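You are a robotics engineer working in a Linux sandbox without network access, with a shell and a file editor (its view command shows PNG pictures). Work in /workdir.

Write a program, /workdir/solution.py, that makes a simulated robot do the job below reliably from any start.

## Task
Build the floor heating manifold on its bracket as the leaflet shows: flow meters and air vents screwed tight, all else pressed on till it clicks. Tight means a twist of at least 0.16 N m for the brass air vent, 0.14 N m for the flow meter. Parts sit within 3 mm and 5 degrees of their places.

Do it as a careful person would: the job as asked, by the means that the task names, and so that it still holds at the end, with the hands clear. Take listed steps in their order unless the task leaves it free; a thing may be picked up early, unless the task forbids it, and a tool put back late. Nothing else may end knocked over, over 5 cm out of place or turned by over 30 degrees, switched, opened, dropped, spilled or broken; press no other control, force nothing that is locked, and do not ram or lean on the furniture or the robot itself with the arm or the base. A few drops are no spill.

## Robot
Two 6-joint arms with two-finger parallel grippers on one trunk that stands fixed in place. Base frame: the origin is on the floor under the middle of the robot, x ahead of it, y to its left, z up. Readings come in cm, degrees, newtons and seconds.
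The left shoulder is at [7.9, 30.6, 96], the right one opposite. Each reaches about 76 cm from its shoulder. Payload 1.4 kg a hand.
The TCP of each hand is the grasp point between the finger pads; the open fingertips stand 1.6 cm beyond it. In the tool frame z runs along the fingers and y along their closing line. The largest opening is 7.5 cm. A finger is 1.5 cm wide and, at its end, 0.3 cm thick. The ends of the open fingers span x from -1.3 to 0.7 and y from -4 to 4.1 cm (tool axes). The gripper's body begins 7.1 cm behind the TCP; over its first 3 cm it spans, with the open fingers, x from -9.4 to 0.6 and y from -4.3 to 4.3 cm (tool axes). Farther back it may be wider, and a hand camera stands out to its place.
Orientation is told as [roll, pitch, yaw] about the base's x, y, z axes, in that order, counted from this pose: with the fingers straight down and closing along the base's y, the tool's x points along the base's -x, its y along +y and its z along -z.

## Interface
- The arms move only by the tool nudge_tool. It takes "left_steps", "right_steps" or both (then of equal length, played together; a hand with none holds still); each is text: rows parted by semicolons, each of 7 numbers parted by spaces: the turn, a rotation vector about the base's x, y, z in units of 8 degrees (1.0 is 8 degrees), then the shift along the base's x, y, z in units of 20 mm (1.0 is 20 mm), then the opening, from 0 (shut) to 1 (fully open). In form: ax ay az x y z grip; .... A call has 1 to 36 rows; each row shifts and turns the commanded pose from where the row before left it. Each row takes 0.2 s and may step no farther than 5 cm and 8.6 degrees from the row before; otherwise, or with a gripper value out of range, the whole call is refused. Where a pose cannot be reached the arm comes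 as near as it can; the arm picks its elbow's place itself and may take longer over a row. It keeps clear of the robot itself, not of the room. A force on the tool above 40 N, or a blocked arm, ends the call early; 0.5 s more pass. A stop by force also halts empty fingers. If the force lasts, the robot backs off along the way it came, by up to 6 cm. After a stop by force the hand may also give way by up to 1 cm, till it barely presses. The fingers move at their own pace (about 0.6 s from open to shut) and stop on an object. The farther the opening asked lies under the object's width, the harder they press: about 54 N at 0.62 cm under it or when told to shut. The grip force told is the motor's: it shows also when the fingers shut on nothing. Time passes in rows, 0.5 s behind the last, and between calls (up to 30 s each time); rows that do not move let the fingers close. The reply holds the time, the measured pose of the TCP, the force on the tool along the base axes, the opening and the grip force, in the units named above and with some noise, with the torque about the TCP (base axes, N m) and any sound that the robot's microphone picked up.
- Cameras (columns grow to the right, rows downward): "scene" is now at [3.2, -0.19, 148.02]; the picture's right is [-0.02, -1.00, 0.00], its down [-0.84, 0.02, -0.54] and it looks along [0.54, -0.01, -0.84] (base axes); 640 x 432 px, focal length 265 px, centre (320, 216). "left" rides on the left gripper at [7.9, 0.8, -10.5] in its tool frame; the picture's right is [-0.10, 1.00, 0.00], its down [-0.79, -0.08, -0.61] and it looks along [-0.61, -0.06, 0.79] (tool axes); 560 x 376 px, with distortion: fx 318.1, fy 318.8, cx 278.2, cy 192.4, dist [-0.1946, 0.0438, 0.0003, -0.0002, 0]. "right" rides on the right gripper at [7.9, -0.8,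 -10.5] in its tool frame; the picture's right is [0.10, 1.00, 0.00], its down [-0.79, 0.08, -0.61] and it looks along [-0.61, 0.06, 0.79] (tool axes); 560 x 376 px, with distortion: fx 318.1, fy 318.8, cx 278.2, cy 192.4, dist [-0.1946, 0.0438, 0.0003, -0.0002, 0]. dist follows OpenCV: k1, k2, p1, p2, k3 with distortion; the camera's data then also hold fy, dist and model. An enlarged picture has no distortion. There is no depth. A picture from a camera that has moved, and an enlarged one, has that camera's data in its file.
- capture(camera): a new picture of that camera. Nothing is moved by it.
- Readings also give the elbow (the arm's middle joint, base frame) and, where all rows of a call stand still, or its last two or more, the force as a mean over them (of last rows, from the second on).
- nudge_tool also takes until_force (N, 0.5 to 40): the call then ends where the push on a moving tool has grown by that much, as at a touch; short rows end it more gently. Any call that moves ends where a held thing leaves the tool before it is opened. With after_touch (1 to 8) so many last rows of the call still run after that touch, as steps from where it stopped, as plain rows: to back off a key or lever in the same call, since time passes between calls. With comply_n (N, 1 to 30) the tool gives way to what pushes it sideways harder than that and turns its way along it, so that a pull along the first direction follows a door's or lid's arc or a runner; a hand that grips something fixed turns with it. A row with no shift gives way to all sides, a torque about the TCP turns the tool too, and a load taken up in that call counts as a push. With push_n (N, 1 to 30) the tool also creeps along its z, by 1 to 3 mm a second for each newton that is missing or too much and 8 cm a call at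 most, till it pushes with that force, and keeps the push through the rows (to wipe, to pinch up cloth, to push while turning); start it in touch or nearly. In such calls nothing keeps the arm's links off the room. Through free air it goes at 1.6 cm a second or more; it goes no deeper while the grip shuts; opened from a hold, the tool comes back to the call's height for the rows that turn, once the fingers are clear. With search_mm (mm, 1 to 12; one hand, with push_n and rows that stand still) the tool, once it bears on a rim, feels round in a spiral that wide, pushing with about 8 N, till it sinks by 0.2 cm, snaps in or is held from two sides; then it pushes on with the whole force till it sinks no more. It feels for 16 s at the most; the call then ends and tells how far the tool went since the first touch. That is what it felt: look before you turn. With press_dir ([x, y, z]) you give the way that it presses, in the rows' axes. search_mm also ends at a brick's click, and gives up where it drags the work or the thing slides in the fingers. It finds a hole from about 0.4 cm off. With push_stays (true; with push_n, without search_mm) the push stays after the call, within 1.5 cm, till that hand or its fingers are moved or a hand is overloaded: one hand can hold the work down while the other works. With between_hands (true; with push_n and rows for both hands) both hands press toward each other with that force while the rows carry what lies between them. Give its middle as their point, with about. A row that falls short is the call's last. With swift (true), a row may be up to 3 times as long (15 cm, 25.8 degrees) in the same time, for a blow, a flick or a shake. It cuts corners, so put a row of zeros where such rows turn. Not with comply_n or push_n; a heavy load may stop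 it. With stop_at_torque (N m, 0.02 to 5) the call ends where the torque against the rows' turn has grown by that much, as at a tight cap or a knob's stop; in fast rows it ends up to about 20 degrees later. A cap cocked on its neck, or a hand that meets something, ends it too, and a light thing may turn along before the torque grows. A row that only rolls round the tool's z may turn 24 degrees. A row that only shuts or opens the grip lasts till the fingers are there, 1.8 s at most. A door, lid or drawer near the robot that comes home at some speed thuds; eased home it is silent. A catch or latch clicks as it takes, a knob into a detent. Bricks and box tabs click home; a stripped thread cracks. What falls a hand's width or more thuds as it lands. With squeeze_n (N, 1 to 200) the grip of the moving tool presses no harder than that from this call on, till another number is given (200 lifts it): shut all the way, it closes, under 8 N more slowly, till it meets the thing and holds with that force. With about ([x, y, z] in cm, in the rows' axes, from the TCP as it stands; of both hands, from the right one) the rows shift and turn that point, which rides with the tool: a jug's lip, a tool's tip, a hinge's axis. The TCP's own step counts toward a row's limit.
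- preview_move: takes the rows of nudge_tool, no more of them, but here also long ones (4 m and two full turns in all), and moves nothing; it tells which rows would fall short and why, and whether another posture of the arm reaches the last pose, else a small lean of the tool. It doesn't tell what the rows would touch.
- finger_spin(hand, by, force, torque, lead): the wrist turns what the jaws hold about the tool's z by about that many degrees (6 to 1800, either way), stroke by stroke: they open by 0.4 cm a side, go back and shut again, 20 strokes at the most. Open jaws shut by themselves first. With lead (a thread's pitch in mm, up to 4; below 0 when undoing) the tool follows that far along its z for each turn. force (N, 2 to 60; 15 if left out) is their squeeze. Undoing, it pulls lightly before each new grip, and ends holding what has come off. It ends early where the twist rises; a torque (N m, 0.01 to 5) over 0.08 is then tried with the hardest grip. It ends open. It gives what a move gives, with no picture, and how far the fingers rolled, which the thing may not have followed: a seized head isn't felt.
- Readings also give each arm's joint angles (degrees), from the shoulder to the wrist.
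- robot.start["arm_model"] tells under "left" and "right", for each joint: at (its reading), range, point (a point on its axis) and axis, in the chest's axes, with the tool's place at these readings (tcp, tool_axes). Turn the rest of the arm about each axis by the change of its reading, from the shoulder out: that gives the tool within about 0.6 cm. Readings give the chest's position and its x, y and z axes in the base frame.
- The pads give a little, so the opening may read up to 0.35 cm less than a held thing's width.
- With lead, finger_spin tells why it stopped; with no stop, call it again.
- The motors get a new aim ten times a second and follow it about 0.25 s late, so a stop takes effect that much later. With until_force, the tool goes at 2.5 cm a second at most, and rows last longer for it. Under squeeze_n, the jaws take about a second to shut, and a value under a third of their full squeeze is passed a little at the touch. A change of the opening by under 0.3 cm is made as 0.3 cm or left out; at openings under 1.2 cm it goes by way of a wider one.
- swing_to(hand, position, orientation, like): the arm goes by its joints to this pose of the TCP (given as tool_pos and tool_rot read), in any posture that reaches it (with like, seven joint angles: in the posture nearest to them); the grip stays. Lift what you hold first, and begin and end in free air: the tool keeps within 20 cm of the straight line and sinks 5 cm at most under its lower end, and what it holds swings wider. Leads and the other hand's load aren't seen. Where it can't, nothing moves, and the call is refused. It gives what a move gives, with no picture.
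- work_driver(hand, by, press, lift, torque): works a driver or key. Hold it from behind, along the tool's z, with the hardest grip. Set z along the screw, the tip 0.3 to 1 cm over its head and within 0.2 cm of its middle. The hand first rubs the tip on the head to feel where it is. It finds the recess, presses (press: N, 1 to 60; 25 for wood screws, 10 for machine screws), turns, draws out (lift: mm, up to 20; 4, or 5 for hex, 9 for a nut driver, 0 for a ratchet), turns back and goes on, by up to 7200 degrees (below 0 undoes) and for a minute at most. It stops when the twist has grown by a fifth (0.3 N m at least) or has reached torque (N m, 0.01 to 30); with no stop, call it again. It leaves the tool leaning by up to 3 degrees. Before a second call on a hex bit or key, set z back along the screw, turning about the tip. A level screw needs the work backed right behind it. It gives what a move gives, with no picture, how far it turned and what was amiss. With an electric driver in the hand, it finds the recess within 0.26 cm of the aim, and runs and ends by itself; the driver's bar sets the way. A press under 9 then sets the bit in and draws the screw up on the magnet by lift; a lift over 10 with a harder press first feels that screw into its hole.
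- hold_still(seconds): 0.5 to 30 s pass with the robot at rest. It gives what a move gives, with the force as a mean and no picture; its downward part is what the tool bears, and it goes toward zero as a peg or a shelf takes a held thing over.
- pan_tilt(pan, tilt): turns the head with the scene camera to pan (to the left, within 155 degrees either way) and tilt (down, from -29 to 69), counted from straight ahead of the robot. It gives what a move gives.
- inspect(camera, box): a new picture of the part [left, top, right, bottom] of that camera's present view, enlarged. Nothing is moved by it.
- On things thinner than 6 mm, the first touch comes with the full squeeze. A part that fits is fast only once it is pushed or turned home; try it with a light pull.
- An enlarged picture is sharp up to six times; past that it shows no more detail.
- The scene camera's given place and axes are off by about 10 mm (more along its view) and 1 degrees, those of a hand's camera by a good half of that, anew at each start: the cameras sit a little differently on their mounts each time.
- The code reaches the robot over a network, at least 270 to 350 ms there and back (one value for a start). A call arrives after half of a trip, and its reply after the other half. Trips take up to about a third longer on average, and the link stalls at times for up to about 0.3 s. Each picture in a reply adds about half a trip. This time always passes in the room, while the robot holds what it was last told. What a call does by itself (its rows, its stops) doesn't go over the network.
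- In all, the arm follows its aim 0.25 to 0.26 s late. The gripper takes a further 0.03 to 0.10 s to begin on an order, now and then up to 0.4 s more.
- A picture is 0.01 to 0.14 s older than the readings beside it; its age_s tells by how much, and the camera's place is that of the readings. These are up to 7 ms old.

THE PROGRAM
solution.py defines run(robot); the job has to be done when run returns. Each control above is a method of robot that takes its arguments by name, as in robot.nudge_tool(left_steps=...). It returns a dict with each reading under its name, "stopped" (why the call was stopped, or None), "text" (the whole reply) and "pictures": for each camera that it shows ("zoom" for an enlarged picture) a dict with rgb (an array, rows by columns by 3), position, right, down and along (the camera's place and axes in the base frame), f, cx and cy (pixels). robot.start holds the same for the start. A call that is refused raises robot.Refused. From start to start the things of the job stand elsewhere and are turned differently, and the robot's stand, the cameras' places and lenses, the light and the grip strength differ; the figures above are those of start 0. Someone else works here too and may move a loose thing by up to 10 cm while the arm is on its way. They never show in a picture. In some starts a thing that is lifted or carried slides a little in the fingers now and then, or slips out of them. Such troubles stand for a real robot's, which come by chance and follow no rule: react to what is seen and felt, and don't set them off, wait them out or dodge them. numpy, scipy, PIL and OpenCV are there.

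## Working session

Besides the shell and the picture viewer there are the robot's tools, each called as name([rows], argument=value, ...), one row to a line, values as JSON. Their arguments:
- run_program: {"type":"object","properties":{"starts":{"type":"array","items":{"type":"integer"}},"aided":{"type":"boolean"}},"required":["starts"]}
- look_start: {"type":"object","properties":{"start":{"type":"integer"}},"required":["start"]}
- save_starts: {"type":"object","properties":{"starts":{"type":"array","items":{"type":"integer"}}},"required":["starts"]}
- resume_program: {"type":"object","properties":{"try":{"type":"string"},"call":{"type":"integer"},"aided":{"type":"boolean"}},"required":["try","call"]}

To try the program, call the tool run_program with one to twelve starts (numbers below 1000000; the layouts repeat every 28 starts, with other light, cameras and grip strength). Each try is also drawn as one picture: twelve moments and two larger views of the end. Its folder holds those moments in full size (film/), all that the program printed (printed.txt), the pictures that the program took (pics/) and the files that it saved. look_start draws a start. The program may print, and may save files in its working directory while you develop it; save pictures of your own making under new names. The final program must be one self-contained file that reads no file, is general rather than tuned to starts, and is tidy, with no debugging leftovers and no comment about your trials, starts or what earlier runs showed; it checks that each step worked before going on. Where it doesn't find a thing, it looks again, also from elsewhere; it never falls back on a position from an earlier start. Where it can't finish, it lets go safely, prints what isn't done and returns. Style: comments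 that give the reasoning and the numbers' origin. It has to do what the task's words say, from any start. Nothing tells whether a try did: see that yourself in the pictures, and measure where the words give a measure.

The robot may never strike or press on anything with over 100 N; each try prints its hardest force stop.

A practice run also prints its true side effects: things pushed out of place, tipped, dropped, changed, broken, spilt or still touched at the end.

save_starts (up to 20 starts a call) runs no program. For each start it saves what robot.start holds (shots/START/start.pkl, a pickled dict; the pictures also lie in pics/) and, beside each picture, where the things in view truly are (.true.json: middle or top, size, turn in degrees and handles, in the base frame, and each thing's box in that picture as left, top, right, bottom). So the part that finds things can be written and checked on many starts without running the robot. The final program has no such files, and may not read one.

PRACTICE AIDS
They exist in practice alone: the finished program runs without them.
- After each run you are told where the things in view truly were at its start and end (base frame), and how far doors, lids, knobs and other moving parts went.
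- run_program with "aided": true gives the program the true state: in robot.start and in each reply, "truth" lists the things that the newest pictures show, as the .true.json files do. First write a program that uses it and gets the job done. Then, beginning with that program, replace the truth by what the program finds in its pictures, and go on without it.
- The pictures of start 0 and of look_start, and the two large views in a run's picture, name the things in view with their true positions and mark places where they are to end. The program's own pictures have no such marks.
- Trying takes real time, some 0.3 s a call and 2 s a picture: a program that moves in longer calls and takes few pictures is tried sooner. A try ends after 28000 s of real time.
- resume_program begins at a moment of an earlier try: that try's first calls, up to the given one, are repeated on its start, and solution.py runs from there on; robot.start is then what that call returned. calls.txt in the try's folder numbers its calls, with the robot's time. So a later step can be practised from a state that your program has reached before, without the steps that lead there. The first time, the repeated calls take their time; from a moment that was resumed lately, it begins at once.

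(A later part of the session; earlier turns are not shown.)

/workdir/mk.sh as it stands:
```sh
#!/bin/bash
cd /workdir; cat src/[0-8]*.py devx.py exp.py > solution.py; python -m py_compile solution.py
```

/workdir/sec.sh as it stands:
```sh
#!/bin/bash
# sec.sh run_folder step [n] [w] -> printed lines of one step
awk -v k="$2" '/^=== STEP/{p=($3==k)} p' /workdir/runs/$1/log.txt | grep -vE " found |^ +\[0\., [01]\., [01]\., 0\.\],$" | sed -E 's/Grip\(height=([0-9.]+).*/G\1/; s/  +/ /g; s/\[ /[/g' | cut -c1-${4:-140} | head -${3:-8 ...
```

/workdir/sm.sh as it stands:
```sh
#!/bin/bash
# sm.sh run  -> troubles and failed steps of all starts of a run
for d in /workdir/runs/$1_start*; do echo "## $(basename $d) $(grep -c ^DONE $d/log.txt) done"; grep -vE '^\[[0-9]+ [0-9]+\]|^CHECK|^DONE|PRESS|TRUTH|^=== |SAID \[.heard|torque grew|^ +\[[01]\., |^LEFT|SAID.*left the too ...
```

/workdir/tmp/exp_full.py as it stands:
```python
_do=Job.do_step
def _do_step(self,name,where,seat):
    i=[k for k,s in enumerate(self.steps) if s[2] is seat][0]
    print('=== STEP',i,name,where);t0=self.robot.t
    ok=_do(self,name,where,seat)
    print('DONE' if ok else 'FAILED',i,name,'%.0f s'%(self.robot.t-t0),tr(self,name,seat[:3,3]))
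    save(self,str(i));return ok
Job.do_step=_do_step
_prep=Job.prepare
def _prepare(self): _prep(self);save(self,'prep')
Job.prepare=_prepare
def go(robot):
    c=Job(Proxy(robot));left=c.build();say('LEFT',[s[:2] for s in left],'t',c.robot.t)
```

```bash
cd /workdir; ./sm.sh 032 200
```

```text
## 032_start15 0 done
EMULATED DROP blue bar from [55.44 24.77 89.18] tumble 15
blue bar, front rail: the blue bar has left the fingers
      6 blue bar, front rail: no blue bar is in sight
blue bar, front rail: no hand can bring the blue bar to its place
FAILED 0 blue bar 567 s [51.4, 20.5] t113 z74.2
END 608.1
## 032_start16 5 done
EMULATED DROP flow meter from [ 67.72 -28.53  88.9 ] tumble 30
flow meter, left socket: the flow meter has left the fingers
      7 flow meter, left socket: no hand can bring the flow meter to its place
FAILED 2 flow meter 374 s [66.0, -25.1] t0 z75.4
EMULATED DROP air vent from [ 57.57 -34.    88.08] tumble 15
air vent, red bar: the air vent has left the fingers
   [249] SAID ['stopped in row 3 (right hand): the force on the tool passed its limit at 40 N (the readings are from after the stop)']
air vent, red bar: right arm stopped in row 3 (right hand): the force on the tool passed its limit at 40 N (the readings are from after the stop)
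   [251] SAID ['stopped in row 4 (right hand): the force on the tool passed its limit at 40 N (the readings are from after the stop)']
   [253] SAID ['stopped in row 2 (right hand): the force on the tool passed its limit at 40 N (the readings are from after the stop)']
EMULATED DROP collar from [45.17  8.07 87.13] tumble 30
collar, left meter: the collar has left the fingers
      7 collar, left meter: no collar is in sight
FAILED 7 collar 242 s [44.2, -2.6] t0 z74.0
EMULATED DROP valve head from [ 42.2  -25.07  84.41] tumble 30
valve head, left boss: the valve head has left the fingers
      2 valve head, left boss: no valve head is in sight
valve head, left boss: no hand can bring the valve head to its place
      3 valve head, left boss: no valve head is in sight
valve head, left boss: the valve head is not where it was
FAILED 10 valve head 984 s [42.1, -19.0] t0 z74.0
EMULATED DROP valve head from [ 43.47 -32.28  83.98] tumble 15
valve head, middle boss: the valve head has left the fingers
valve head, middle boss: no valve head is in sight
valve head, middle boss: no hand can bring the valve head to its place
valve head, middle boss: no valve head is in sight
      2 valve head, middle boss: no hand can bring the valve head to its place
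valve head, middle boss: no valve head is in sight
valve head, middle boss: no hand can bring the valve head to its place
FAILED 11 valve head 868 s [42.1, -19.0] t0 z74.0
EMULATED DROP red thermometer from [ 53.21 -20.95  91.49] tumble 30
red thermometer, red bar: the red thermometer has left the fingers
EMULATED DROP blue thermometer from [ 53.49 -30.53  84.06] tumble 0
blue thermometer, blue bar: the blue thermometer has left the fingers
END 3328.7
## 032_start2 0 done
EMULATED DROP blue bar from [48.28 22.11 89.06] tumble 15
blue bar, front rail: the blue bar has left the fingers
blue bar, front rail: no hand can bring the blue bar to its place
blue bar, front rail: no blue bar is in sight
      3 blue bar, front rail: the blue bar is not where it was
blue bar, front rail: no blue bar is in sight
blue bar, front rail: the blue bar is not where it was
FAILED 0 blue bar 651 s [49.3, 17.5] t86 z73.8
END 690.4
## 032_start4 8 done
EMULATED DROP blue bar from [48.87 23.01 89.21] tumble 15
blue bar, front rail: the blue bar has left the fingers
EMULATED DROP red bar from [48.86 29.55 87.89] tumble 0
red bar, rear rail: the red bar has left the fingers
EMULATED DROP flow meter from [ 66.51 -32.18  91.  ] tumble 15
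flow meter, left socket: the flow meter has left the fingers
      7 flow meter, left socket: no hand can bring the flow meter to its place
FAILED 2 flow meter 368 s [67.7, -27.3] t0 z75.4
EMULATED DROP air vent from [ 60.58 -37.22  88.11] tumble 15
air vent, red bar: the air vent has left the fingers
EMULATED DROP collar from [43.17  9.55 84.06] tumble 15
collar, left meter: the collar has left the fingers
EMULATED DROP valve head from [ 43.52 -28.26  84.18] tumble 15
valve head, left boss: the valve head has left the fingers
   [474] SAID ['stopped in row 15 (right hand): the force on the tool passed its limit at 46 N (the readings are from after the stop)']
valve head, left boss: right arm stopped in row 15 (right hand): the force on the tool passed its limit at 46 N (the readings are from after the stop)
EMULATED DROP valve head from [ 45.56 -35.33  85.51] tumble 0
valve head, middle boss: the valve head has left the fingers
EMULATED DROP red thermometer from [ 55.58 -26.68  83.3 ] tumble 0
red thermometer, red bar: the red thermometer has left the fingers
EMULATED DROP blue thermometer from [ 55.85 -38.36  91.71] tumble 15
blue thermometer, blue bar: the blue thermometer has left the fingers
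blue thermometer, blue bar: right arm cannot reach [ 54.3 -39.8  79.3]
END 1705.1
## 032_start7 1 done
EMULATED DROP red bar from [48.24 21.73 91.92] tumble -15
red bar, rear rail: the red bar has left the fingers
red bar, rear rail: no hand can bring the red bar to its place
      6 red bar, rear rail: no red bar is in sight
FAILED 1 red bar 449 s [47.5, 26.0] t90 z73.4
END 573.7
## 032_start8 0 done
EMULATED DROP blue bar from [49.12 23.35 88.86] tumble 0
blue bar, front rail: the blue bar has left the fingers
blue bar, front rail: no blue bar is in sight
blue bar, front rail: no hand can bring the blue bar to its place
blue bar, front rail: the blue bar is not where it was
      4 blue bar, front rail: no hand can bring the blue bar to its place
FAILED 0 blue bar 316 s [49.2, 24.4] t90 z76.4
END 363.6
```

```bash
cd /workdir; cp tmp/exp_full.py exp.py; ./mk.sh; df -h . | tail -1; du -sh runs
```

```text
/dev/vda        252G  3.5G   78G   5% /
2.1G	runs
```

run_program(starts=[2,4,5,7,8,9,10,12,15,16], aided=true)

```text
start 2: the program ran to its end; ended at 685 s after 182 calls; force stops 0; side effects: none; picture: runs/033_start2/film.png
truly, at the start (base frame, cm): red flow bar middle [48.6, 31.2, 78.3], turned -3.0 degrees; blue return bar middle [48.2, 23.2, 78.3], turned -3.0 degrees; flow meter middle [67.2, -21.6, 78.6], turned -91.0 degrees; flow meter middle [67.1, -27.6, 78.6], turned -91.0 degrees; flow meter middle [67.0, -33.6, 78.6], turned -91.0 degrees; red locking collar middle [42.3, 12.3, 74.9], turned -120.0 degrees; red locking collar middle [43.1, 4.8, 74.9], turned -106.0 degrees; red locking collar middle [42.4, -11.0, 74.9], turned -99.0 degrees; brass air vent middle [61.2, -21.5, 78.3], turned -91.0 degrees; brass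 air vent middle [61.0, -33.5, 78.3], turned -91.0 degrees; white valve head middle [45.7, -22.6, 76.7], turned -112.0 degrees; white valve head middle [45.4, -29.5, 76.7], turned -112.0 degrees; white valve head middle [42.9, -38.0, 76.7], turned -79.0 degrees; red thermometer middle [54.7, -21.4, 75.8], turned -91.0 degrees; blue thermometer middle [54.5, -33.4, 75.8], turned -91.0 degrees; bar rest middle [49.1, 27.2, 75.3], turned -93.0 degrees
truly, at the end (base frame, cm): red flow bar middle [50.6, 22.1, 78.2], turned -21.0 degrees; blue return bar middle [52.5, -0.7, 80.3], turned -90.0 degrees; flow meter middle [67.2, -21.6, 78.6], turned -91.0 degrees; flow meter middle [67.1, -27.6, 78.6], turned -91.0 degrees; flow meter middle [67.0, -33.6, 78.6], turned -91.0 degrees; red locking collar middle [42.3, 12.3, 74.9], turned -120.0 degrees; red locking collar middle [43.1, 4.8, 74.9], turned -106.0 degrees; red locking collar middle [42.4, -11.0, 74.9], turned -99.0 degrees; brass air vent middle [61.2, -21.5, 78.3], turned -91.0 degrees; brass air vent middle [61.0, -33.5, 78.3], turned -91.0 degrees; white valve head middle [45.7, -22.6, 76.7], turned -112.0 degrees; white valve head middle [45.4, -29.5, 76.7], turned -112.0 degrees; white valve head middle [42.9, -38.0, 76.7], turned -79.0 degrees; red thermometer middle [54.7, -21.4, 75.8], turned -91.0 degrees; blue thermometer middle [54.5, -33.4, 75.8], turned -91.0 degrees; bar rest middle [49.1, 27.2, 75.3], turned -93.0 degrees
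LEFT [('red bar', 'rear rail'), ('flow meter', 'left socket'), ('flow meter', 'middle socket'), ('flow meter', 'right socket'), ('air vent', 'red bar'), ('air vent', 'blue bar'), ('collar', 'left meter'), ('collar', 'middle meter'), ('collar', 'right meter'), ('valve head', 'left boss'), ('valve head', 'middle boss'), ('valve head', 'right boss'), ('red thermometer', 'red bar'), ('blue thermometer', 'blue bar')] t 684.6

start 4: the program ran to its end; ended at 1907 s after 909 calls; force stops 0; side effects: none; picture: runs/033_start4/film.png
truly, at the start (base frame, cm): red flow bar middle [48.6, 28.8, 78.3], turned 6.0 degrees; blue return bar middle [49.4, 20.8, 78.3], turned 6.0 degrees; flow meter middle [67.7, -27.3, 78.6], turned -90.0 degrees; flow meter middle [67.7, -33.3, 78.6], turned -90.0 degrees; flow meter middle [67.7, -39.3, 78.6], turned -90.0 degrees; red locking collar middle [42.6, 9.0, 74.9], turned -102.0 degrees; red locking collar middle [43.3, 0.9, 74.9], turned -68.0 degrees; red locking collar middle [43.5, -10.5, 74.9], turned -61.0 degrees; brass air vent middle [61.7, -27.3, 78.3], turned -90.0 degrees; brass air vent middle [61.7, -39.3, 78.3], turned -90.0 degrees; white valve head middle [45.4, -21.1, 76.7], turned -65.0 degrees; white valve head middle [42.7, -28.9, 76.7], turned -96.0 degrees; white valve head middle [46.1, -35.6, 76.7], turned -102.0 degrees; red thermometer middle [55.2, -27.2, 75.8], turned -90.0 degrees; blue thermometer middle [55.2, -39.2, 75.8], turned -90.0 degrees; bar rest middle [49.7, 24.9, 75.3], turned -84.0 degrees
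truly, at the end (base frame, cm): red flow bar middle [62.5, -0.8, 84.3], turned -90.0 degrees; blue return bar middle [52.5, -0.8, 80.3], turned -90.0 degrees; flow meter middle [62.5, -1.5, 89.0], turned 7.0 degrees; flow meter middle [62.5, 4.0, 89.0], turned -33.0 degrees; flow meter middle [62.5, -7.0, 89.0], turned -57.0 degrees; red locking collar middle [62.5, 4.0, 87.9], turned -116.0 degrees; red locking collar middle [62.5, -1.5, 87.9], turned -76.0 degrees; red locking collar middle [62.5, -7.0, 87.9], turned -48.0 degrees; brass air vent middle [62.5, -13.3, 88.7], turned -89.0 degrees; brass air vent middle [52.5, -13.3, 84.7], turned -76.0 degrees; white valve head middle [52.6, -1.5, 84.9], turned -13.0 degrees; white valve head middle [52.5, 4.0, 84.8], turned -44.0 degrees; white valve head middle [52.6, -6.9, 84.9], turned -51.0 degrees; red thermometer middle [62.5, 10.3, 87.5], turned -89.0 degrees; blue thermometer middle [52.5, 10.3, 83.5], turned -75.0 degrees; bar rest middle [49.7, 24.9, 75.3], turned -84.0 degrees
LEFT [] t 1907.1

start 5: the program ran to its end; ended at 1967 s after 897 calls; force stops 0; side effects: none; picture: runs/033_start5/film.png
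truly, at the start (base frame, cm): red flow bar middle [54.1, 33.0, 78.3], turned -6.0 degrees; blue return bar middle [53.3, 25.0, 78.3], turned -6.0 degrees; flow meter middle [64.8, -25.0, 78.6], turned -81.0 degrees; flow meter middle [65.7, -31.0, 78.6], turned -81.0 degrees; flow meter middle [66.6, -36.9, 78.6], turned -81.0 degrees; red locking collar middle [39.6, 8.2, 74.9], turned -91.0 degrees; red locking collar middle [45.1, -14.2, 74.9], turned -80.0 degrees; red locking collar middle [43.9, -1.6, 74.9], turned -109.0 degrees; brass air vent middle [58.8, -25.9, 78.3], turned -81.0 degrees; brass air vent middle [60.6, -37.8, 78.3], turned -81.0 degrees; white valve head middle [44.4, -21.7, 76.7], turned -109.0 degrees; white valve head middle [42.2, -29.9, 76.7], turned -81.0 degrees; white valve head middle [40.8, -39.0, 76.7], turned -89.0 degrees; red thermometer middle [52.4, -26.9, 75.8], turned -81.0 degrees; blue thermometer middle [54.2, -38.8, 75.8], turned -81.0 degrees; bar rest middle [54.5, 28.9, 75.3], turned -96.0 degrees
truly, at the end (base frame, cm): red flow bar middle [62.5, -0.8, 84.3], turned -90.0 degrees; blue return bar middle [52.5, -0.8, 80.3], turned -90.0 degrees; flow meter middle [62.5, 4.0, 89.0], turned -1.0 degrees; flow meter middle [62.5, -1.5, 89.0], turned -32.0 degrees; flow meter middle [62.5, -7.0, 89.0], turned -77.0 degrees; red locking collar middle [62.5, 4.0, 87.9], turned -77.0 degrees; red locking collar middle [62.5, -7.0, 87.9], turned -64.0 degrees; red locking collar middle [62.5, -1.5, 87.9], turned -94.0 degrees; brass air vent middle [62.5, -13.3, 88.7], turned -74.0 degrees; brass air vent middle [52.5, -13.3, 84.7], turned -105.0 degrees; white valve head middle [52.5, -7.0, 84.8], turned -124.0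 degrees; white valve head middle [52.6, -1.4, 84.9], turned -82.0 degrees; white valve head middle [52.5, 4.0, 84.8], turned 1.0 degrees; red thermometer middle [62.4, 10.3, 87.5], turned -28.0 degrees; blue thermometer middle [52.5, 10.3, 83.5], turned -66.0 degrees; bar rest middle [54.5, 28.9, 75.3], turned -96.0 degrees
LEFT [] t 1966.6

start 7: the program ran to its end; ended at 1823 s after 875 calls; force stops 0; side effects: none; picture: runs/033_start7/film.png
truly, at the start (base frame, cm): red flow bar middle [48.5, 21.2, 78.3], turned 4.0 degrees; blue return bar middle [49.0, 13.2, 78.3], turned 4.0 degrees; flow meter middle [66.2, -32.8, 78.6], turned -105.0 degrees; flow meter middle [64.6, -38.6, 78.6], turned -105.0 degrees; flow meter middle [63.1, -44.4, 78.6], turned -105.0 degrees; red locking collar middle [46.2, 1.0, 74.9], turned -59.0 degrees; red locking collar middle [45.6, -7.5, 74.9], turned -102.0 degrees; red locking collar middle [39.5, -3.9, 74.9], turned -86.0 degrees; brass air vent middle [60.4, -31.3, 78.3], turned -105.0 degrees; brass air vent middle [57.3, -42.9, 78.3], turned -105.0 degrees; white valve head middle [43.1, -20.9, 76.7], turned -116.0 degrees; white valve head middle [41.1, -33.7, 76.7], turned -73.0 degrees; white valve head middle [42.4, -40.9, 76.7], turned -87.0 degrees; red thermometer middle [54.1, -29.7, 75.8], turned -105.0 degrees; blue thermometer middle [51.0, -41.3, 75.8], turned -105.0 degrees; bar rest middle [49.5, 17.3, 75.3], turned -86.0 degrees
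truly, at the end (base frame, cm): red flow bar middle [62.5, -5.8, 84.3], turned -90.0 degrees; blue return bar middle [52.5, -5.8, 80.3], turned -90.0 degrees; flow meter middle [62.5, -12.0, 89.0], turned -76.0 degrees; flow meter middle [62.5, -6.5, 89.0], turned -95.0 degrees; flow meter middle [62.5, -1.0, 89.0], turned -77.0 degrees; red locking collar middle [62.5, -12.0, 87.9], turned -52.0 degrees; red locking collar middle [62.5, -6.5, 87.9], turned -94.0 degrees; red locking collar middle [62.5, -1.0, 87.9], turned -69.0 degrees; brass air vent middle [52.5, -18.3, 84.7], turned -67.0 degrees; brass air vent middle [62.5, -18.3, 88.7], turned -103.0 degrees; white valve head middle [52.5, -1.0, 84.8], turned -115.0 degrees; white valve head middle [52.5, -6.5, 84.9], turned -20.0 degrees; white valve head middle [52.6, -12.0, 84.9], turned -34.0 degrees; red thermometer middle [62.5, 5.3, 87.5], turned -81.0 degrees; blue thermometer middle [52.5, 5.3, 83.5], turned -66.0 degrees; bar rest middle [49.5, 17.3, 75.3], turned -86.0 degrees
LEFT [] t 1822.6

start 8: the program ran to its end; ended at 1728 s after 782 calls; force stops 0; side effects: none; picture: runs/033_start8/film.png
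truly, at the start (base frame, cm): red flow bar middle [49.7, 32.8, 78.3], turned 1.0 degrees; blue return bar middle [49.8, 24.8, 78.3], turned 1.0 degrees; flow meter middle [66.3, -24.1, 78.6], turned -96.0 degrees; flow meter middle [65.7, -30.1, 78.6], turned -96.0 degrees; flow meter middle [65.1, -36.1, 78.6], turned -96.0 degrees; red locking collar middle [40.2, 5.5, 74.9], turned -72.0 degrees; red locking collar middle [43.1, -0.6, 74.9], turned -80.0 degrees; red locking collar middle [41.8, -8.6, 74.9], turned -77.0 degrees; brass air vent middle [60.3, -23.5, 78.3], turned -96.0 degrees; brass air vent middle [59.2, -35.5, 78.3], turned -96.0 degrees; white valve head middle [45.3, -19.6, 76.7], turned -119.0 degrees; white valve head middle [42.7, -27.4, 76.7], turned -80.0 degrees; white valve head middle [41.6, -36.7, 76.7], turned -65.0 degrees; red thermometer middle [53.9, -22.9, 75.8], turned -96.0 degrees; blue thermometer middle [52.7, -34.9, 75.8], turned -96.0 degrees; drilled parts block middle [59.5, -29.5, 75.1], turned -96.0 degrees
truly, at the end (base frame, cm): red flow bar middle [62.5, -0.8, 84.3], turned -90.0 degrees; blue return bar middle [52.5, -0.8, 80.3], turned -90.0 degrees; flow meter middle [62.5, -7.0, 89.0], turned -75.0 degrees; flow meter middle [62.5, -1.5, 89.0], turned -94.0 degrees; flow meter middle [62.5, 4.0, 89.0], turned -79.0 degrees; red locking collar middle [62.5, 4.0, 87.9], turned -72.0 degrees; red locking collar middle [62.5, -1.5, 87.9], turned -61.0 degrees; brass air vent middle [52.4, -13.3, 84.7], turned -97.0 degrees; brass air vent middle [62.5, -13.3, 88.7], turned -96.0 degrees; white valve head middle [45.3, -19.6, 76.7], turned -119.0 degrees; white valve head middle [42.7, -27.4, 76.7],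 turned -80.0 degrees; white valve head middle [41.6, -36.7, 76.7], turned -65.0 degrees; red thermometer middle [53.9, -22.9, 75.8], turned -96.0 degrees; blue thermometer middle [52.7, -34.9, 75.8], turned -96.0 degrees; bar rest middle [50.5, 28.8, 75.3], turned -89.0 degrees
LEFT [('collar', 'right meter'), ('valve head', 'left boss'), ('valve head', 'middle boss'), ('valve head', 'right boss'), ('red thermometer', 'red bar'), ('blue thermometer', 'blue bar')] t 1727.7

start 9: the program ran to its end; ended at 1942 s after 905 calls; force stops 0; side effects: none; picture: runs/033_start9/film.png
truly, at the start (base frame, cm): red flow bar middle [55.0, 34.0, 78.3], turned -6.0 degrees; blue return bar middle [54.1, 26.0, 78.3], turned -6.0 degrees; flow meter middle [63.5, -22.8, 78.6], turned -78.0 degrees; flow meter middle [64.8, -28.6, 78.6], turned -78.0 degrees; flow meter middle [66.0, -34.5, 78.6], turned -78.0 degrees; red locking collar middle [42.8, 13.6, 74.9], turned -94.0 degrees; red locking collar middle [44.9, 5.9, 74.9], turned -113.0 degrees; red locking collar middle [46.0, -9.1, 74.9], turned -101.0 degrees; brass air vent middle [57.6, -24.0, 78.3], turned -78.0 degrees; brass air vent middle [60.1, -35.8, 78.3], turned -78.0 degrees; white valve head middle [41.2, -20.8, 76.7], turned -102.0 degrees; white valve head middle [44.3, -29.8, 76.7], turned -86.0 degrees; white valve head middle [41.0, -40.0, 76.7], turned -89.0 degrees; red thermometer middle [51.3, -25.4, 75.8], turned -78.0 degrees; blue thermometer middle [53.8, -37.1, 75.8], turned -78.0 degrees; bar rest middle [55.3, 29.9, 75.3], turned -96.0 degrees
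truly, at the end (base frame, cm): red flow bar middle [62.5, -0.8, 84.3], turned -90.0 degrees; blue return bar middle [52.5, -0.8, 80.3], turned -90.0 degrees; flow meter middle [62.5, 4.0, 89.0], turned -4.0 degrees; flow meter middle [62.5, -1.5, 89.0], turned -37.0 degrees; flow meter middle [62.5, -7.0, 89.0], turned -65.0 degrees; red locking collar middle [62.5, 4.0, 87.9], turned -87.0 degrees; red locking collar middle [62.5, -1.5, 87.9], turned -122.0 degrees; red locking collar middle [62.5, -7.0, 87.9], turned -87.0 degrees; brass air vent middle [62.5, -13.3, 88.7], turned 12.0 degrees; brass air vent middle [52.5, -13.3, 84.7], turned -58.0 degrees; white valve head middle [52.5, 4.0, 84.9], turned -51.0 degrees; white valve head middle [52.6, -6.9, 84.9], turned -51.0 degrees; white valve head middle [52.6, -1.5, 84.9], turned -54.0 degrees; red thermometer middle [62.5, 10.3, 87.5], turned -50.0 degrees; blue thermometer middle [52.5, 10.3, 83.5], turned -71.0 degrees; bar rest middle [55.3, 29.9, 75.3], turned -96.0 degrees
LEFT [] t 1942.0

start 10: the program ran to its end; ended at 1922 s after 899 calls; force stops 0; side effects: none; picture: runs/033_start10/film.png
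truly, at the start (base frame, cm): red flow bar middle [55.9, 29.3, 78.3], turned -7.0 degrees; blue return bar middle [54.9, 21.4, 78.3], turned -7.0 degrees; flow meter middle [64.4, -25.8, 78.6], turned -69.0 degrees; flow meter middle [66.5, -31.4, 78.6], turned -69.0 degrees; flow meter middle [68.7, -37.0, 78.6], turned -69.0 degrees; red locking collar middle [44.8, 6.8, 74.9], turned -77.0 degrees; red locking collar middle [46.4, -3.1, 74.9], turned -91.0 degrees; red locking collar middle [44.0, -13.1, 74.9], turned -115.0 degrees; brass air vent middle [58.8, -28.0, 78.3], turned -69.0 degrees; brass air vent middle [63.0, -39.2, 78.3], turned -69.0 degrees; white valve head middle [45.0, -23.4, 76.7], turned -92.0 degrees; white valve head middle [44.7, -30.4, 76.7], turned -100.0 degrees; white valve head middle [45.1, -38.9, 76.7], turned -108.0 degrees; red thermometer middle [52.7, -30.3, 75.8], turned -69.0 degrees; blue thermometer middle [57.0, -41.5, 75.8], turned -69.0 degrees; bar rest middle [56.2, 25.3, 75.3], turned -97.0 degrees
truly, at the end (base frame, cm): red flow bar middle [62.5, -0.8, 84.3], turned -90.0 degrees; blue return bar middle [52.5, -0.8, 80.3], turned -90.0 degrees; flow meter middle [62.5, 4.0, 89.0], turned 13.0 degrees; flow meter middle [62.5, -1.5, 89.0], turned 21.0 degrees; flow meter middle [62.5, -7.0, 89.0], turned -25.0 degrees; red locking collar middle [62.5, 4.0, 87.9], turned -79.0 degrees; red locking collar middle [62.5, -7.0, 87.9], turned -84.0 degrees; red locking collar middle [62.5, -1.5, 87.9], turned -87.0 degrees; brass air vent middle [62.5, -13.3, 88.7], turned -84.0 degrees; brass air vent middle [52.5, -13.3, 84.7], turned -84.0 degrees; white valve head middle [52.5, -1.5, 84.9], turned -41.0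 degrees; white valve head middle [52.6, -7.0, 84.9], turned -49.0 degrees; white valve head middle [52.5, 4.0, 84.8], turned -57.0 degrees; red thermometer middle [62.5, 10.3, 87.5], turned -175.0 degrees; blue thermometer middle [52.5, 10.3, 83.5], turned -48.0 degrees; bar rest middle [56.2, 25.3, 75.3], turned -97.0 degrees
LEFT [] t 1921.6

start 12: the program ran to its end; ended at 1888 s after 886 calls; force stops 0; side effects: none; picture: runs/033_start12/film.png
truly, at the start (base frame, cm): red flow bar middle [49.2, 32.1, 78.3], turned -1.0 degrees; blue return bar middle [49.0, 24.1, 78.3], turned -1.0 degrees; flow meter middle [65.9, -25.8, 78.6], turned -88.0 degrees; flow meter middle [66.2, -31.8, 78.6], turned -88.0 degrees; flow meter middle [66.4, -37.8, 78.6], turned -88.0 degrees; red locking collar middle [44.7, 13.1, 74.9], turned -116.0 degrees; red locking collar middle [44.7, 4.8, 74.9], turned -74.0 degrees; red locking collar middle [44.3, -15.8, 74.9], turned -120.0 degrees; brass air vent middle [59.9, -26.0, 78.3], turned -88.0 degrees; brass air vent middle [60.4, -38.0, 78.3], turned -88.0 degrees; white valve head middle [41.4, -23.0, 76.7], turned -88.0 degrees; white valve head middle [46.7, -30.3, 76.7], turned -80.0 degrees; white valve head middle [46.7, -39.4, 76.7], turned -76.0 degrees; red thermometer middle [53.4, -26.3, 75.8], turned -88.0 degrees; blue thermometer middle [53.9, -38.3, 75.8], turned -88.0 degrees; bar rest middle [49.9, 28.1, 75.3], turned -91.0 degrees
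truly, at the end (base frame, cm): red flow bar middle [62.5, -0.8, 84.3], turned -90.0 degrees; blue return bar middle [52.5, -0.8, 80.3], turned -90.0 degrees; flow meter middle [62.5, 4.0, 89.0], turned 3.0 degrees; flow meter middle [62.5, -1.5, 89.0], turned -39.0 degrees; flow meter middle [62.5, -7.0, 89.0], turned -63.0 degrees; red locking collar middle [62.5, 4.0, 87.9], turned -140.0 degrees; red locking collar middle [62.5, -7.0, 87.9], turned -75.0 degrees; red locking collar middle [62.5, -1.5, 87.9], turned -68.0 degrees; brass air vent middle [62.6, -13.3, 88.7], turned -11.0 degrees; brass air vent middle [52.5, -13.3, 84.7], turned -117.0 degrees; white valve head middle [52.6, 4.0, 84.9], turned -89.0 degrees; white valve head middle [52.6, -1.5, 84.9], turned -81.0 degrees; white valve head middle [52.5, -7.0, 84.9], turned -77.0 degrees; red thermometer middle [62.4, 10.3, 87.5], turned -58.0 degrees; blue thermometer middle [52.6, 10.3, 83.5], turned -95.0 degrees; bar rest middle [49.9, 28.1, 75.3], turned -91.0 degrees
LEFT [] t 1888.0

start 15: the program ran to its end; ended at 1822 s after 882 calls; force stops 0; side effects: none; picture: runs/033_start15/film.png
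truly, at the start (base frame, cm): red flow bar middle [52.2, 30.7, 78.3], turned -5.0 degrees; blue return bar middle [51.5, 22.8, 78.3], turned -5.0 degrees; flow meter middle [64.9, -29.6, 78.6], turned -97.0 degrees; flow meter middle [64.2, -35.6, 78.6], turned -97.0 degrees; flow meter middle [63.5, -41.5, 78.6], turned -97.0 degrees; red locking collar middle [42.0, 7.5, 74.9], turned -73.0 degrees; red locking collar middle [45.9, 0.3, 74.9], turned -85.0 degrees; red locking collar middle [42.2, -8.1, 74.9], turned -93.0 degrees; brass air vent middle [58.9, -28.9, 78.3], turned -97.0 degrees; brass air vent middle [57.5, -40.8, 78.3], turned -97.0 degrees; white valve head middle [53.1, -20.3, 76.7], turned -58.0 degrees; white valve head middle [40.8, -27.6, 76.7], turned -107.0 degrees; white valve head middle [43.6, -35.9, 76.7], turned -77.0 degrees; red thermometer middle [52.5, -28.2, 75.8], turned -97.0 degrees; blue thermometer middle [51.1, -40.1, 75.8], turned -97.0 degrees; bar rest middle [52.6, 26.7, 75.3], turned -95.0 degrees
truly, at the end (base frame, cm): red flow bar middle [62.5, -0.8, 84.3], turned -90.0 degrees; blue return bar middle [52.5, -0.8, 80.3], turned -90.0 degrees; flow meter middle [62.5, -7.0, 89.0], turned -68.0 degrees; flow meter middle [62.5, -1.5, 89.0], turned -97.0 degrees; flow meter middle [62.5, 4.0, 89.0], turned -90.0 degrees; red locking collar middle [62.5, 4.0, 87.9], turned -75.0 degrees; red locking collar middle [62.5, -7.0, 87.9], turned -80.0 degrees; red locking collar middle [62.5, -1.5, 87.9], turned -71.0 degrees; brass air vent middle [52.4, -13.3, 84.7], turned -30.0 degrees; brass air vent middle [62.5, -13.3, 88.7], turned -89.0 degrees; white valve head middle [52.5, -7.0, 84.8], turned -59.0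 degrees; white valve head middle [52.5, 4.0, 84.8], turned -108.0 degrees; white valve head middle [52.5, -1.5, 84.8], turned -25.0 degrees; red thermometer middle [62.5, 10.3, 87.5], turned -52.0 degrees; blue thermometer middle [52.6, 10.3, 83.5], turned -97.0 degrees; bar rest middle [52.6, 26.7, 75.3], turned -94.0 degrees
LEFT [] t 1821.7

start 16: the program ran to its end; ended at 2068 s after 965 calls; force stops 0; side effects: none; picture: runs/033_start16/film.png
truly, at the start (base frame, cm): red flow bar middle [53.8, 36.1, 78.3], turned 10.0 degrees; blue return bar middle [55.1, 28.2, 78.3], turned 10.0 degrees; flow meter middle [66.5, -24.9, 78.6], turned -101.0 degrees; flow meter middle [65.4, -30.8, 78.6], turned -101.0 degrees; flow meter middle [64.3, -36.7, 78.6], turned -101.0 degrees; red locking collar middle [43.8, 7.3, 74.9], turned -94.0 degrees; red locking collar middle [44.2, -2.6, 74.9], turned -64.0 degrees; red locking collar middle [40.7, -9.8, 74.9], turned -65.0 degrees; brass air vent middle [60.6, -23.7, 78.3], turned -101.0 degrees; brass air vent middle [58.4, -35.5, 78.3], turned -101.0 degrees; white valve head middle [42.4, -20.2, 76.7], turned -108.0 degrees; white valve head middle [41.6, -29.8, 76.7], turned -70.0 degrees; white valve head middle [42.1, -36.0, 76.7], turned -89.0 degrees; red thermometer middle [54.3, -22.5, 75.8], turned -101.0 degrees; blue thermometer middle [52.0, -34.3, 75.8], turned -101.0 degrees; drilled parts block middle [59.3, -29.6, 75.1], turned -101.0 degrees
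truly, at the end (base frame, cm): red flow bar middle [62.5, -0.8, 84.3], turned -90.0 degrees; blue return bar middle [52.5, -0.8, 80.3], turned -90.0 degrees; flow meter middle [62.5, -7.0, 89.0], turned -82.0 degrees; flow meter middle [62.5, -1.5, 89.0], turned -91.0 degrees; flow meter middle [62.5, 4.0, 89.0], turned -91.0 degrees; red locking collar middle [62.5, 4.0, 87.9], turned -81.0 degrees; red locking collar middle [62.5, -7.0, 87.9], turned -65.0 degrees; red locking collar middle [62.5, -1.5, 87.9], turned -42.0 degrees; brass air vent middle [52.5, -13.3, 84.7], turned -62.0 degrees; brass air vent middle [62.6, -13.3, 88.7], turned -100.0 degrees; white valve head middle [52.6, -7.0, 84.9], turned -73.0 degrees; white valve head middle [52.5, 4.0, 84.8], turned -34.0 degrees; white valve head middle [52.5, -1.5, 84.8], turned -38.0 degrees; red thermometer middle [62.5, 10.3, 87.5], turned -102.0 degrees; blue thermometer middle [52.5, 10.3, 83.5], turned -102.0 degrees; bar rest middle [55.2, 32.3, 75.3], turned -80.0 degrees
LEFT [] t 2068.1
```

```bash
cd /workdir; ./sm.sh 033 200
```

```text
## 033_start10 15 done
## 033_start12 15 done
## 033_start15 15 done
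## 033_start16 15 done
red thermometer, red bar: the red thermometer does not click
## 033_start2 1 done
red bar, rear rail: left arm stopped in row 14 (left hand): the held thing left the tool
      4 red bar, rear rail: no red bar is in sight
      3 red bar, rear rail: no hand can bring the red bar to its place
FAILED 1 red bar 566 s [50.6, 22.1] t90 z76.4
## 033_start4 15 done
## 033_start5 15 done
## 033_start7 15 done
## 033_start8 9 done
collar, right meter: right arm stopped in row 4 (right hand): the held thing left the tool
collar, right meter: the collar is not where it was
collar, right meter: left arm stopped in row 17 (left hand): the held thing left the tool
      5 collar, right meter: no collar is in sight
FAILED 9 collar 283 s [62.5, -1.5] t0 z87.0
## 033_start9 15 done
valve head, middle boss: the valve head is not where it was
```

```bash
cd /workdir; ./sec.sh 033_start2 1 60 170; echo; ./sec.sh 033_start8 9 90 170; ls runs/033_start8 | grep -v blob; cat pk.py
```

```text
=== STEP 1 red bar rear rail
[53 118] plan 0.86 left red bar [47.77 31.43] 0.0 (3.35, 0.2, 2.56) 50 -45.0 -45.0 -52.5
[55 125] thing red bar 0.77 638 [-0. -0.05 -0.04 0.01 -0.11 -0.02 0.01 0.32 0. -0. 0.01 0.39]
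[57 128] thing red bar 0.79 638 [-0.03 -0.02 0.02 0.06 -0.14 0.01 0.02 0.04 -0. -0.01 0.02 -0.07]
[59 130] thing red bar 0.72 547 [0. -0.01 0.01 0.07 -0.11 -0.01 -0. 0.02 -0. -0.01 0.02 0.05]
[60 132] width 2.56
 [62] SAID ['heard: thud', 'stopped in row 14 (left hand): the held thing left the tool; the commanded pose is now the measured one']
red bar, rear rail: left arm stopped in row 14 (left hand): the held thing left the tool; the commanded pose is now the measured one
[68 146] occupant red bar 0.11 [0.14 0.12 -0.58 0.56 -6.31 0.44]
[71 146] candidate red bar 0.74 [48.29 22.51 78.5 ] 89.28
[73 168] hand 0.62 378 [0.06 -0.13 -0.05 -0.11 -0.11 0.17]
[73 168] examined red bar 0.13 0.17 [48.55 22.69 78.19] 89.85 [(np.float64(0.03), 30), (np.float64(0.13), 90)]
[73 168] candidate red bar 0.37 [32.08 28.47 79.02] 88.7
[75 173] hand 0.0 0 [0. 0. 0. 0. 0. 0.]
[75 173] examined red bar 0.08 0.21 [32.58 29.36 78.65] 91.1 [(np.float64(0.08), 91), (np.float64(0.05), 58), (np.float64(0.05), 91)]
[75 173] candidate red bar 0.19 [46.51 19.29 77.77] 22.39
[75 173] candidate red bar 0.17 [46.74 20.07 78.15] 17.01
[75 173] candidate red bar 0.14 [34.89 32.08 77.59] 29.66
[75 173] candidate red bar 0.01 [46.79 20.32 77.83] 21.78
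[78 187] hand 0.71 418 [-0.01 -0.24 -0.06 -0.1 -0.28 -0.05]
[78 187] candidate red bar 0.14 [63.48 14.06 77.68] 28.71
[78 187] candidate red bar 0.08 [49.08 22.55 78.14] 3.29
[78 187] candidate red bar 0.08 [64.53 25.51 79.24] 100.63
[78 187] candidate red bar 0.01 [48.34 19.66 78.05] 59.93
[78 187] candidate red bar 0.01 [61.73 45.99 77.61] 42.4
[78 187] candidate red bar 0.01 [49.98 25.06 76.92] 1.56
[80 196] hand 0.69 1025 [0.02 0.14 -0.16 0.28 -0.29 0.34]
[80 196] candidate red bar 0.27 [27.04 -41.21 79.07] 95.36
[82 214] hand 0.0 0 [0. 0. 0. 0. 0. 0.]
[82 214] examined red bar 0 0 [27.04 -41.21 79.07] 95.36 []
[82 214] candidate red bar 0.2 [42.88 -38.85 79.03] 81.31
[82 214] candidate red bar 0.16 [39. -51.77 79.66] 82.16
[82 214] candidate red bar 0.16 [27.08 -45.38 78.82] 78.2
[82 214] candidate red bar 0.01 [27.56 -32.86 79.02] 91.87
[85 227] hand 0.72 122 [0.01 0.2 0.01 0.33 0.03 -0.28]
red bar, rear rail: no red bar is in sight
[87 231] occupant red bar 0.11 [0.14 0.13 -0.59 0.52 -6.31 0.4 ]
[90 231] candidate red bar 0.74 [48.29 22.51 78.51] 89.3
[92 251] hand 0.64 364 [0.05 -0.12 0.02 0.14 -0.18 0.06]
[92 251] examined red bar 0.0 0.03 [48.23 21.04 76.9 ] 35.17 [(np.float64(0.0), 35), (np.float64(0.0), 73)]
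[92 251] candidate red bar 0.36 [32.09 28.46 79.01] 88.55
[94 256] hand 0.0 0 [0. 0. 0. 0. 0. 0.]
[94 256] examined red bar 0.07 0.22 [32.91 29.54 78.38] 90.87 [(np.float64(0.07), 91), (np.float64(0.04), 62), (np.float64(0.04), 79), (np.float64(0.0), 63)]
[94 256] candidate red bar 0.19 [46.51 19.3 77.74] 21.94
[94 256] candidate red bar 0.18 [46.77 20.21 78.18] 14.36
[94 256] candidate red bar 0.14 [34.88 32.08 77.65] 30.12
[94 256] candidate red bar 0.01 [46.89 20.31 77.8 ] 21.9
[97 269] hand 0.72 419 [-0.06 -0.24 0.02 -0.08 -0.17 -0.2 ]
[97 269] candidate red bar 0.13 [63.64 14.18 77.91] 25.59
[97 269] candidate red bar 0.01 [64.94 25.57 79.21] 88.99
[97 269] candidate red bar 0.0 [48.73 19.41 77.6 ] 6.33
[97 269] candidate red bar 0.0 [61.77 26.3 77.82] 31.24
[99 278] hand 0.7 1019 [0.07 0.11 -0.11 0.14 -0.25 0.3 ]
[99 278] candidate red bar 0.25 [28.36 -41.92 78.92] 94.07
[102 296] hand 0.0 0 [0. 0. 0. 0. 0. 0.]
[102 296] examined red bar 0 0 [28.36 -41.92 78.92] 94.07 []
[102 296] candidate red bar 0.22 [26.86 -44.02 78.38] 94.98
[104 299] hand 0.0 0 [0. 0. 0. 0. 0. 0.]
[104 299] examined red bar 0 0 [26.86 -44.02 78.38] 94.98 []
[104 299] candidate red bar 0.18 [29.93 -35.52 79.64] 85.4

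=== STEP 9 collar right meter
[671 1445] plan 1.12 right collar [41.68 -0.09] 0.0 (0.3, 0.3, 3.2) 45 0.0 7.5 -15.0
[673 1451] thing collar 0.86 100 [0.01 -0. -0.05 -0.01 0.16 -0. -0.11 0.01 0. 0. -0.02 0. ]
[675 1454] thing collar 0.85 130 [-0.01 0.02 -0.02 -0.05 0.05 0. 0.02 -0.04 0. 0.01 -0.01 -0. ]
[678 1458] thing collar 0.69 417 [0.02 -0.03 -0.07 -0.02 0.03 -0. -0.05 0.1 0. 0. -0. 0. ]
[679 1460] width 3.24
 [681] SAID ['stopped in row 4 (right hand): the held thing left the tool; the commanded pose is now the measured one']
collar, right meter: right arm stopped in row 4 (right hand): the held thing left the tool; the commanded pose is now the measured one
[687 1475] occupant collar 0.09 [-0.04 -0.09 3.39 -3.89 -5.62 -0. ]
[690 1475] candidate collar 0.81 [44.37 -0.09 76.46] 156.66
[692 1485] hand 0.71 904 [-0.05 -0.04 0.08 -0. -0.26 0.04]
[692 1485] examined collar 0.68 0.84 [44.53 0.25 75.99] 156.38 [(np.float64(0.68), 156), (np.float64(0.35), 45), (np.float64(0.34), 133), (np.float64(0.45), 159), (np.flo
[692 1485] plan 0.26 left collar [44.17 0.27] 156.38 (0.7, 0, 3.2) 150 -90 0 None
[694 1508] hand 0.76 972 [0.07 -0.09 0.02 0.21 -0.06 -0.03]
[694 1508] thing collar 0.29 80 [0. -0. -0. -0. -0. 0. -0.13 0.26 0.31 -0.57 0.28 -0.26]
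[694 1508] hand 0.76 972 [0. -0.01 -0. 0.04 -0.01 0. ]
[694 1508] thing collar 0.29 107 [0. -0. -0. 0. 0. -0. -0.08 0.28 0.3 0.59 -2.85 0.37]
collar, right meter: the collar is not where it was
[696 1514] occupant collar 0.09 [-0.03 0.09 3.4 2.3 -6.39 -0. ]
[699 1514] candidate collar 0.88 [42.64 5.97 76.4 ] 178.74
[701 1526] hand 0.7 689 [-0.04 -0.05 0.03 -0.04 -0.08 0.31]
[701 1526] examined collar 0.7 0.84 [43.37 5.98 75.08] 177.58 [(np.float64(0.7), 178), (np.float64(0.42), 6), (np.float64(0.42), 166), (np.float64(0.35), 54), (np.float64
[701 1526] plan 0.61 left collar [43.34 5.95] 177.58 (0.7, 0, 3.2) -135 45 -180 None
[704 1551] hand 0.81 995 [0.02 0.05 0.02 -0.05 0.31 -0.16]
[704 1551] thing collar 0.81 118 [0.01 -0. -0. -0. -0.01 -0. -0.32 0.21 0.07 -0.99 6.41 0.14]
[706 1555] hand 0.73 934 [-0.01 -0.07 0.03 -0.03 0. -0.14]
[706 1555] thing collar 0.77 153 [-0. -0. -0. -0. 0.01 -0. 0.01 0.04 0.07 0.31 -2.02 -0.04]
[708 1558] hand 0.83 163 [0.03 0.15 -0.04 -0.06 -0.19 0.16]
[708 1558] thing collar 0.67 463 [-0.02 0. 0. 0. 0.01 0. 0.16 -0.14 -0.12 -0.85 -2.36 0.01]
[710 1560] hand 0.82 171 [0.01 0.04 -0.04 -0.04 -0.08 0.04]
[710 1560] thing collar 0.72 464 [-0.02 0. 0. 0. 0. -0. 0.18 -0.06 -0.04 -0.42 -0.07 0. ]
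[711 1563] width 3.28
 [713] SAID ['stopped in row 17 (left hand): the held thing left the tool; the commanded pose is now the measured one']
collar, right meter: left arm stopped in row 17 (left hand): the held thing left the tool; the commanded pose is now the measured one
 [714] SAID ['heard: thud']
[719 1579] occupant collar 0.1 [-0.04 -0.06 3.39 -3.1 -5.65 -0. ]
[724 1586] hand 0.76 585 [-0.08 -0.14 0.04 -0.1 -0.26 0.26]
[727 1597] hand 0.77 1007 [0.07 -0.01 0.05 0.12 -0.03 -0.06]
[729 1603] hand 0.84 179 [-0.07 0.23 -0.07 0.21 0.08 0.04]
collar, right meter: no collar is in sight
[731 1607] occupant collar 0.09 [-0.03 -0.01 3.39 -1.29 -6.27 0. ]
[736 1614] hand 0.76 569 [-0. -0.03 0. 0.03 -0.09 0.09]
[736 1614] candidate collar 0.14 [57.77 46.22 76.51] 71.99
[736 1614] candidate collar 0.12 [54.98 45.69 76.36] 141.61
[736 1614] candidate collar 0.08 [54.53 45.07 76.96] 55.31
[736 1614] candidate collar 0.05 [57.95 46.31 76.67] 34.59
[736 1614] candidate collar 0.02 [56.86 44.51 76.72] 16.5
[739 1625] hand 0.77 1005 [0.07 -0.01 0.01 0.03 -0.08 0. ]
[741 1631] hand 0.82 197 [-0.03 0.18 -0.03 0.16 -0.06 -0.02]
collar, right meter: no collar is in sight
[743 1635] occupant collar 0.11 [-0.09 -0.1 3.4 -4.67 -3.69 -0. ]
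[748 1642] hand 0.76 570 [-0.02 -0.06 -0. 0.02 -0.05 0.01]
[748 1642] candidate collar 0.28 [58.16 46.4 76.66] 34.33
[750 1647] hand 0.94 32 [0.03 0.02 0. -0.02 0.01 0.07]
[750 1647] examined collar 0.0 0.03 [60.4 49.49 74.27] 116.2 [(np.float64(0.0), 63), (np.float64(0.0), 116), (np.float64(0.0), 87)]
[750 1647] candidate collar 0.28 [55.4 45.87 76.64] 143.97
[752 1652] hand 0.0 0 [0. 0. 0. 0. 0. 0.]
[752 1652] examined collar 0.01 0.15 [57.31 49.56 74.31] 99.47 [(np.float64(0.0), 52), (np.float64(0.0), 113), (np.float64(0.01), 99), (np.float64(0.0), 54), (np.float64(
[755 1662] hand 0.77 1006 [0.06 0.02 0.02 0.01 0.04 0.05]
[757 1668] hand 0.83 192 [-0.02 0.22 -0.1 0.11 0.04 0.07]
collar, right meter: no collar is in sight
[759 1672] occupant collar 0.1 [-0.03 -0.12 3.36 -4.94 -5.51 0. ]
[764 1679] hand 0.75 571 [0.01 0.01 0.01 -0. -0.06 0.11]
[764 1679] candidate collar 0.12 [56.09 45.38 76.4 ] 126.96
[764 1679] candidate collar 0.08 [58.08 46.39 76.6 ] 34.87
[764 1679] candidate collar 0.01 [54.98 45.03 77.06] 120.18
[764 1679] candidate collar 0.0 [57.81 45.58 76.56] 111.68
[767 1690] hand 0.78 1003 [0.08 -0.04 0.02 0.04 -0.01 -0.04]
[769 1696] hand 0.81 202 [-0.02 0.18 -0.09 0.02 0.04 0.06]
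collar, right meter: no collar is in sight
[771 1700] occupant collar 0.09 [-0.07 -0.1 3.38 -4.39 -4.73 -0. ]
[776 1707] hand 0.76 552 [-0.03 -0.02 -0.03 0.04 -0.01 0.01]
[776 1707] candidate collar 0.1 [57.74 45.92 76.67] 54.35
[776 1707] candidate collar 0.04 [57.97 46.08 76.66] 40.42
[776 1707] candidate collar 0.01 [56.21 45.44 76.94] 140.22
[776 1707] candidate collar 0.0 [54.6 45.42 76.63] 59.04
[779 1718] hand 0.77 1006 [0.04 0.02 0.01 0. -0.01 0.02]
[781 1724] hand 0.81 193 [-0.02 0.16 -0.09 0.08 0.01 0.04]
collar, right meter: no collar is in sight
FAILED 9 collar 283 s [62.5, -1.5] t0 z87.0
CHECKPOINT 9 782
LEFT [('collar', 'right meter'), ('valve head', 'left boss'), ('valve head', 'middle boss'), ('valve head', 'right boss'), ('red thermometer', 'red bar'), ('blue thermome
calls.txt
ck_0.pkl
ck_1.pkl
ck_2.pkl
ck_3.pkl
ck_4.pkl
ck_5.pkl
ck_6.pkl
ck_7.pkl
ck_8.pkl
ck_9.pkl
ck_prep.pkl
film
film.png
log.txt
looks.pkl
pics
printed.txt
solution.py
"""pk.py run_folder cols scale call... : montage of the pictures taken by these calls (hand pictures turned upright)"""
import sys,glob,re,numpy as np,cv2
from PIL import Image
def picmap(run):
    calls=[int(l.split()[0]) for l in open(f'/workdir/runs/{run}/calls.txt') if re.search(r' (capture|inspect)\b',l)]
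    files=[f for f in sorted(glob.glob(f'/workdir/runs/{run}/pics/*.png'),key=lambda f:int(f.split('/')[-1].split('_')[0])) if not f.split('/')[-1].startswith('000')]
    return dict(zip(calls[-len(files):],files))
if __name__=='__main__':
    run,cols,scale=sys.argv[1],int(sys.argv[2]),float(sys.argv[3]);m=picmap(run);ims=[]
    for a in sys.argv[4:]:
        r=run
        if ':' in a: r,a=a.split(':');m=picmap(r)
        f=m[int(a)];im=np.array(Image.open(f).convert('RGB'))
        if 'left' in f or 'right' in f: im=im[::-1,::-1]
        im=cv2.resize(np.clip(im*1.25,0,255).astype(np.uint8),None,fx=scale,fy=scale,interpolation=cv2.INTER_AREA if scale<1 else cv2.INTER_CUBIC)
        cv2.putText(im,a,(4,16),0,.55,(255,255,0),2);ims.append(im)
    h=max(i.shape[0] for i in ims);w=max(i.shape[1] for i in ims)
    M=np.zeros((h*((len(ims)+cols-1)//cols),w*cols,3),np.uint8)
    for k,i in enumerate(ims): M[k//cols*h:k//cols*h+i.shape[0],k%cols*w:k%cols*w+i.shape[1]]=i
    Image.fromarray(M).save('/workdir/tmp/m.png')
```

```bash
cd /workdir; python pk.py 033_start2 2 1.0 70 71 73 78; cp tmp/m.png tmp/m1.png; python pk.py 033_start8 3 0.8 689 692 698 710 720 721; grep -n "^71[0-9] " runs/033_start8/calls.txt | cut -c1-400
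```

```text
710:710 1560.6 s inspect
711:711 1562.9 s nudge_tool
712:712 1564.7 s nudge_tool
713:713 1569.4 s nudge_tool
714:714 1570.5 s nudge_tool
715:715 1571.8 s nudge_tool
716:716 1573.1 s nudge_tool
717:717 1575.4 s nudge_tool
718:718 1578.9 s nudge_tool
719:719 1579.3 s inspect
```

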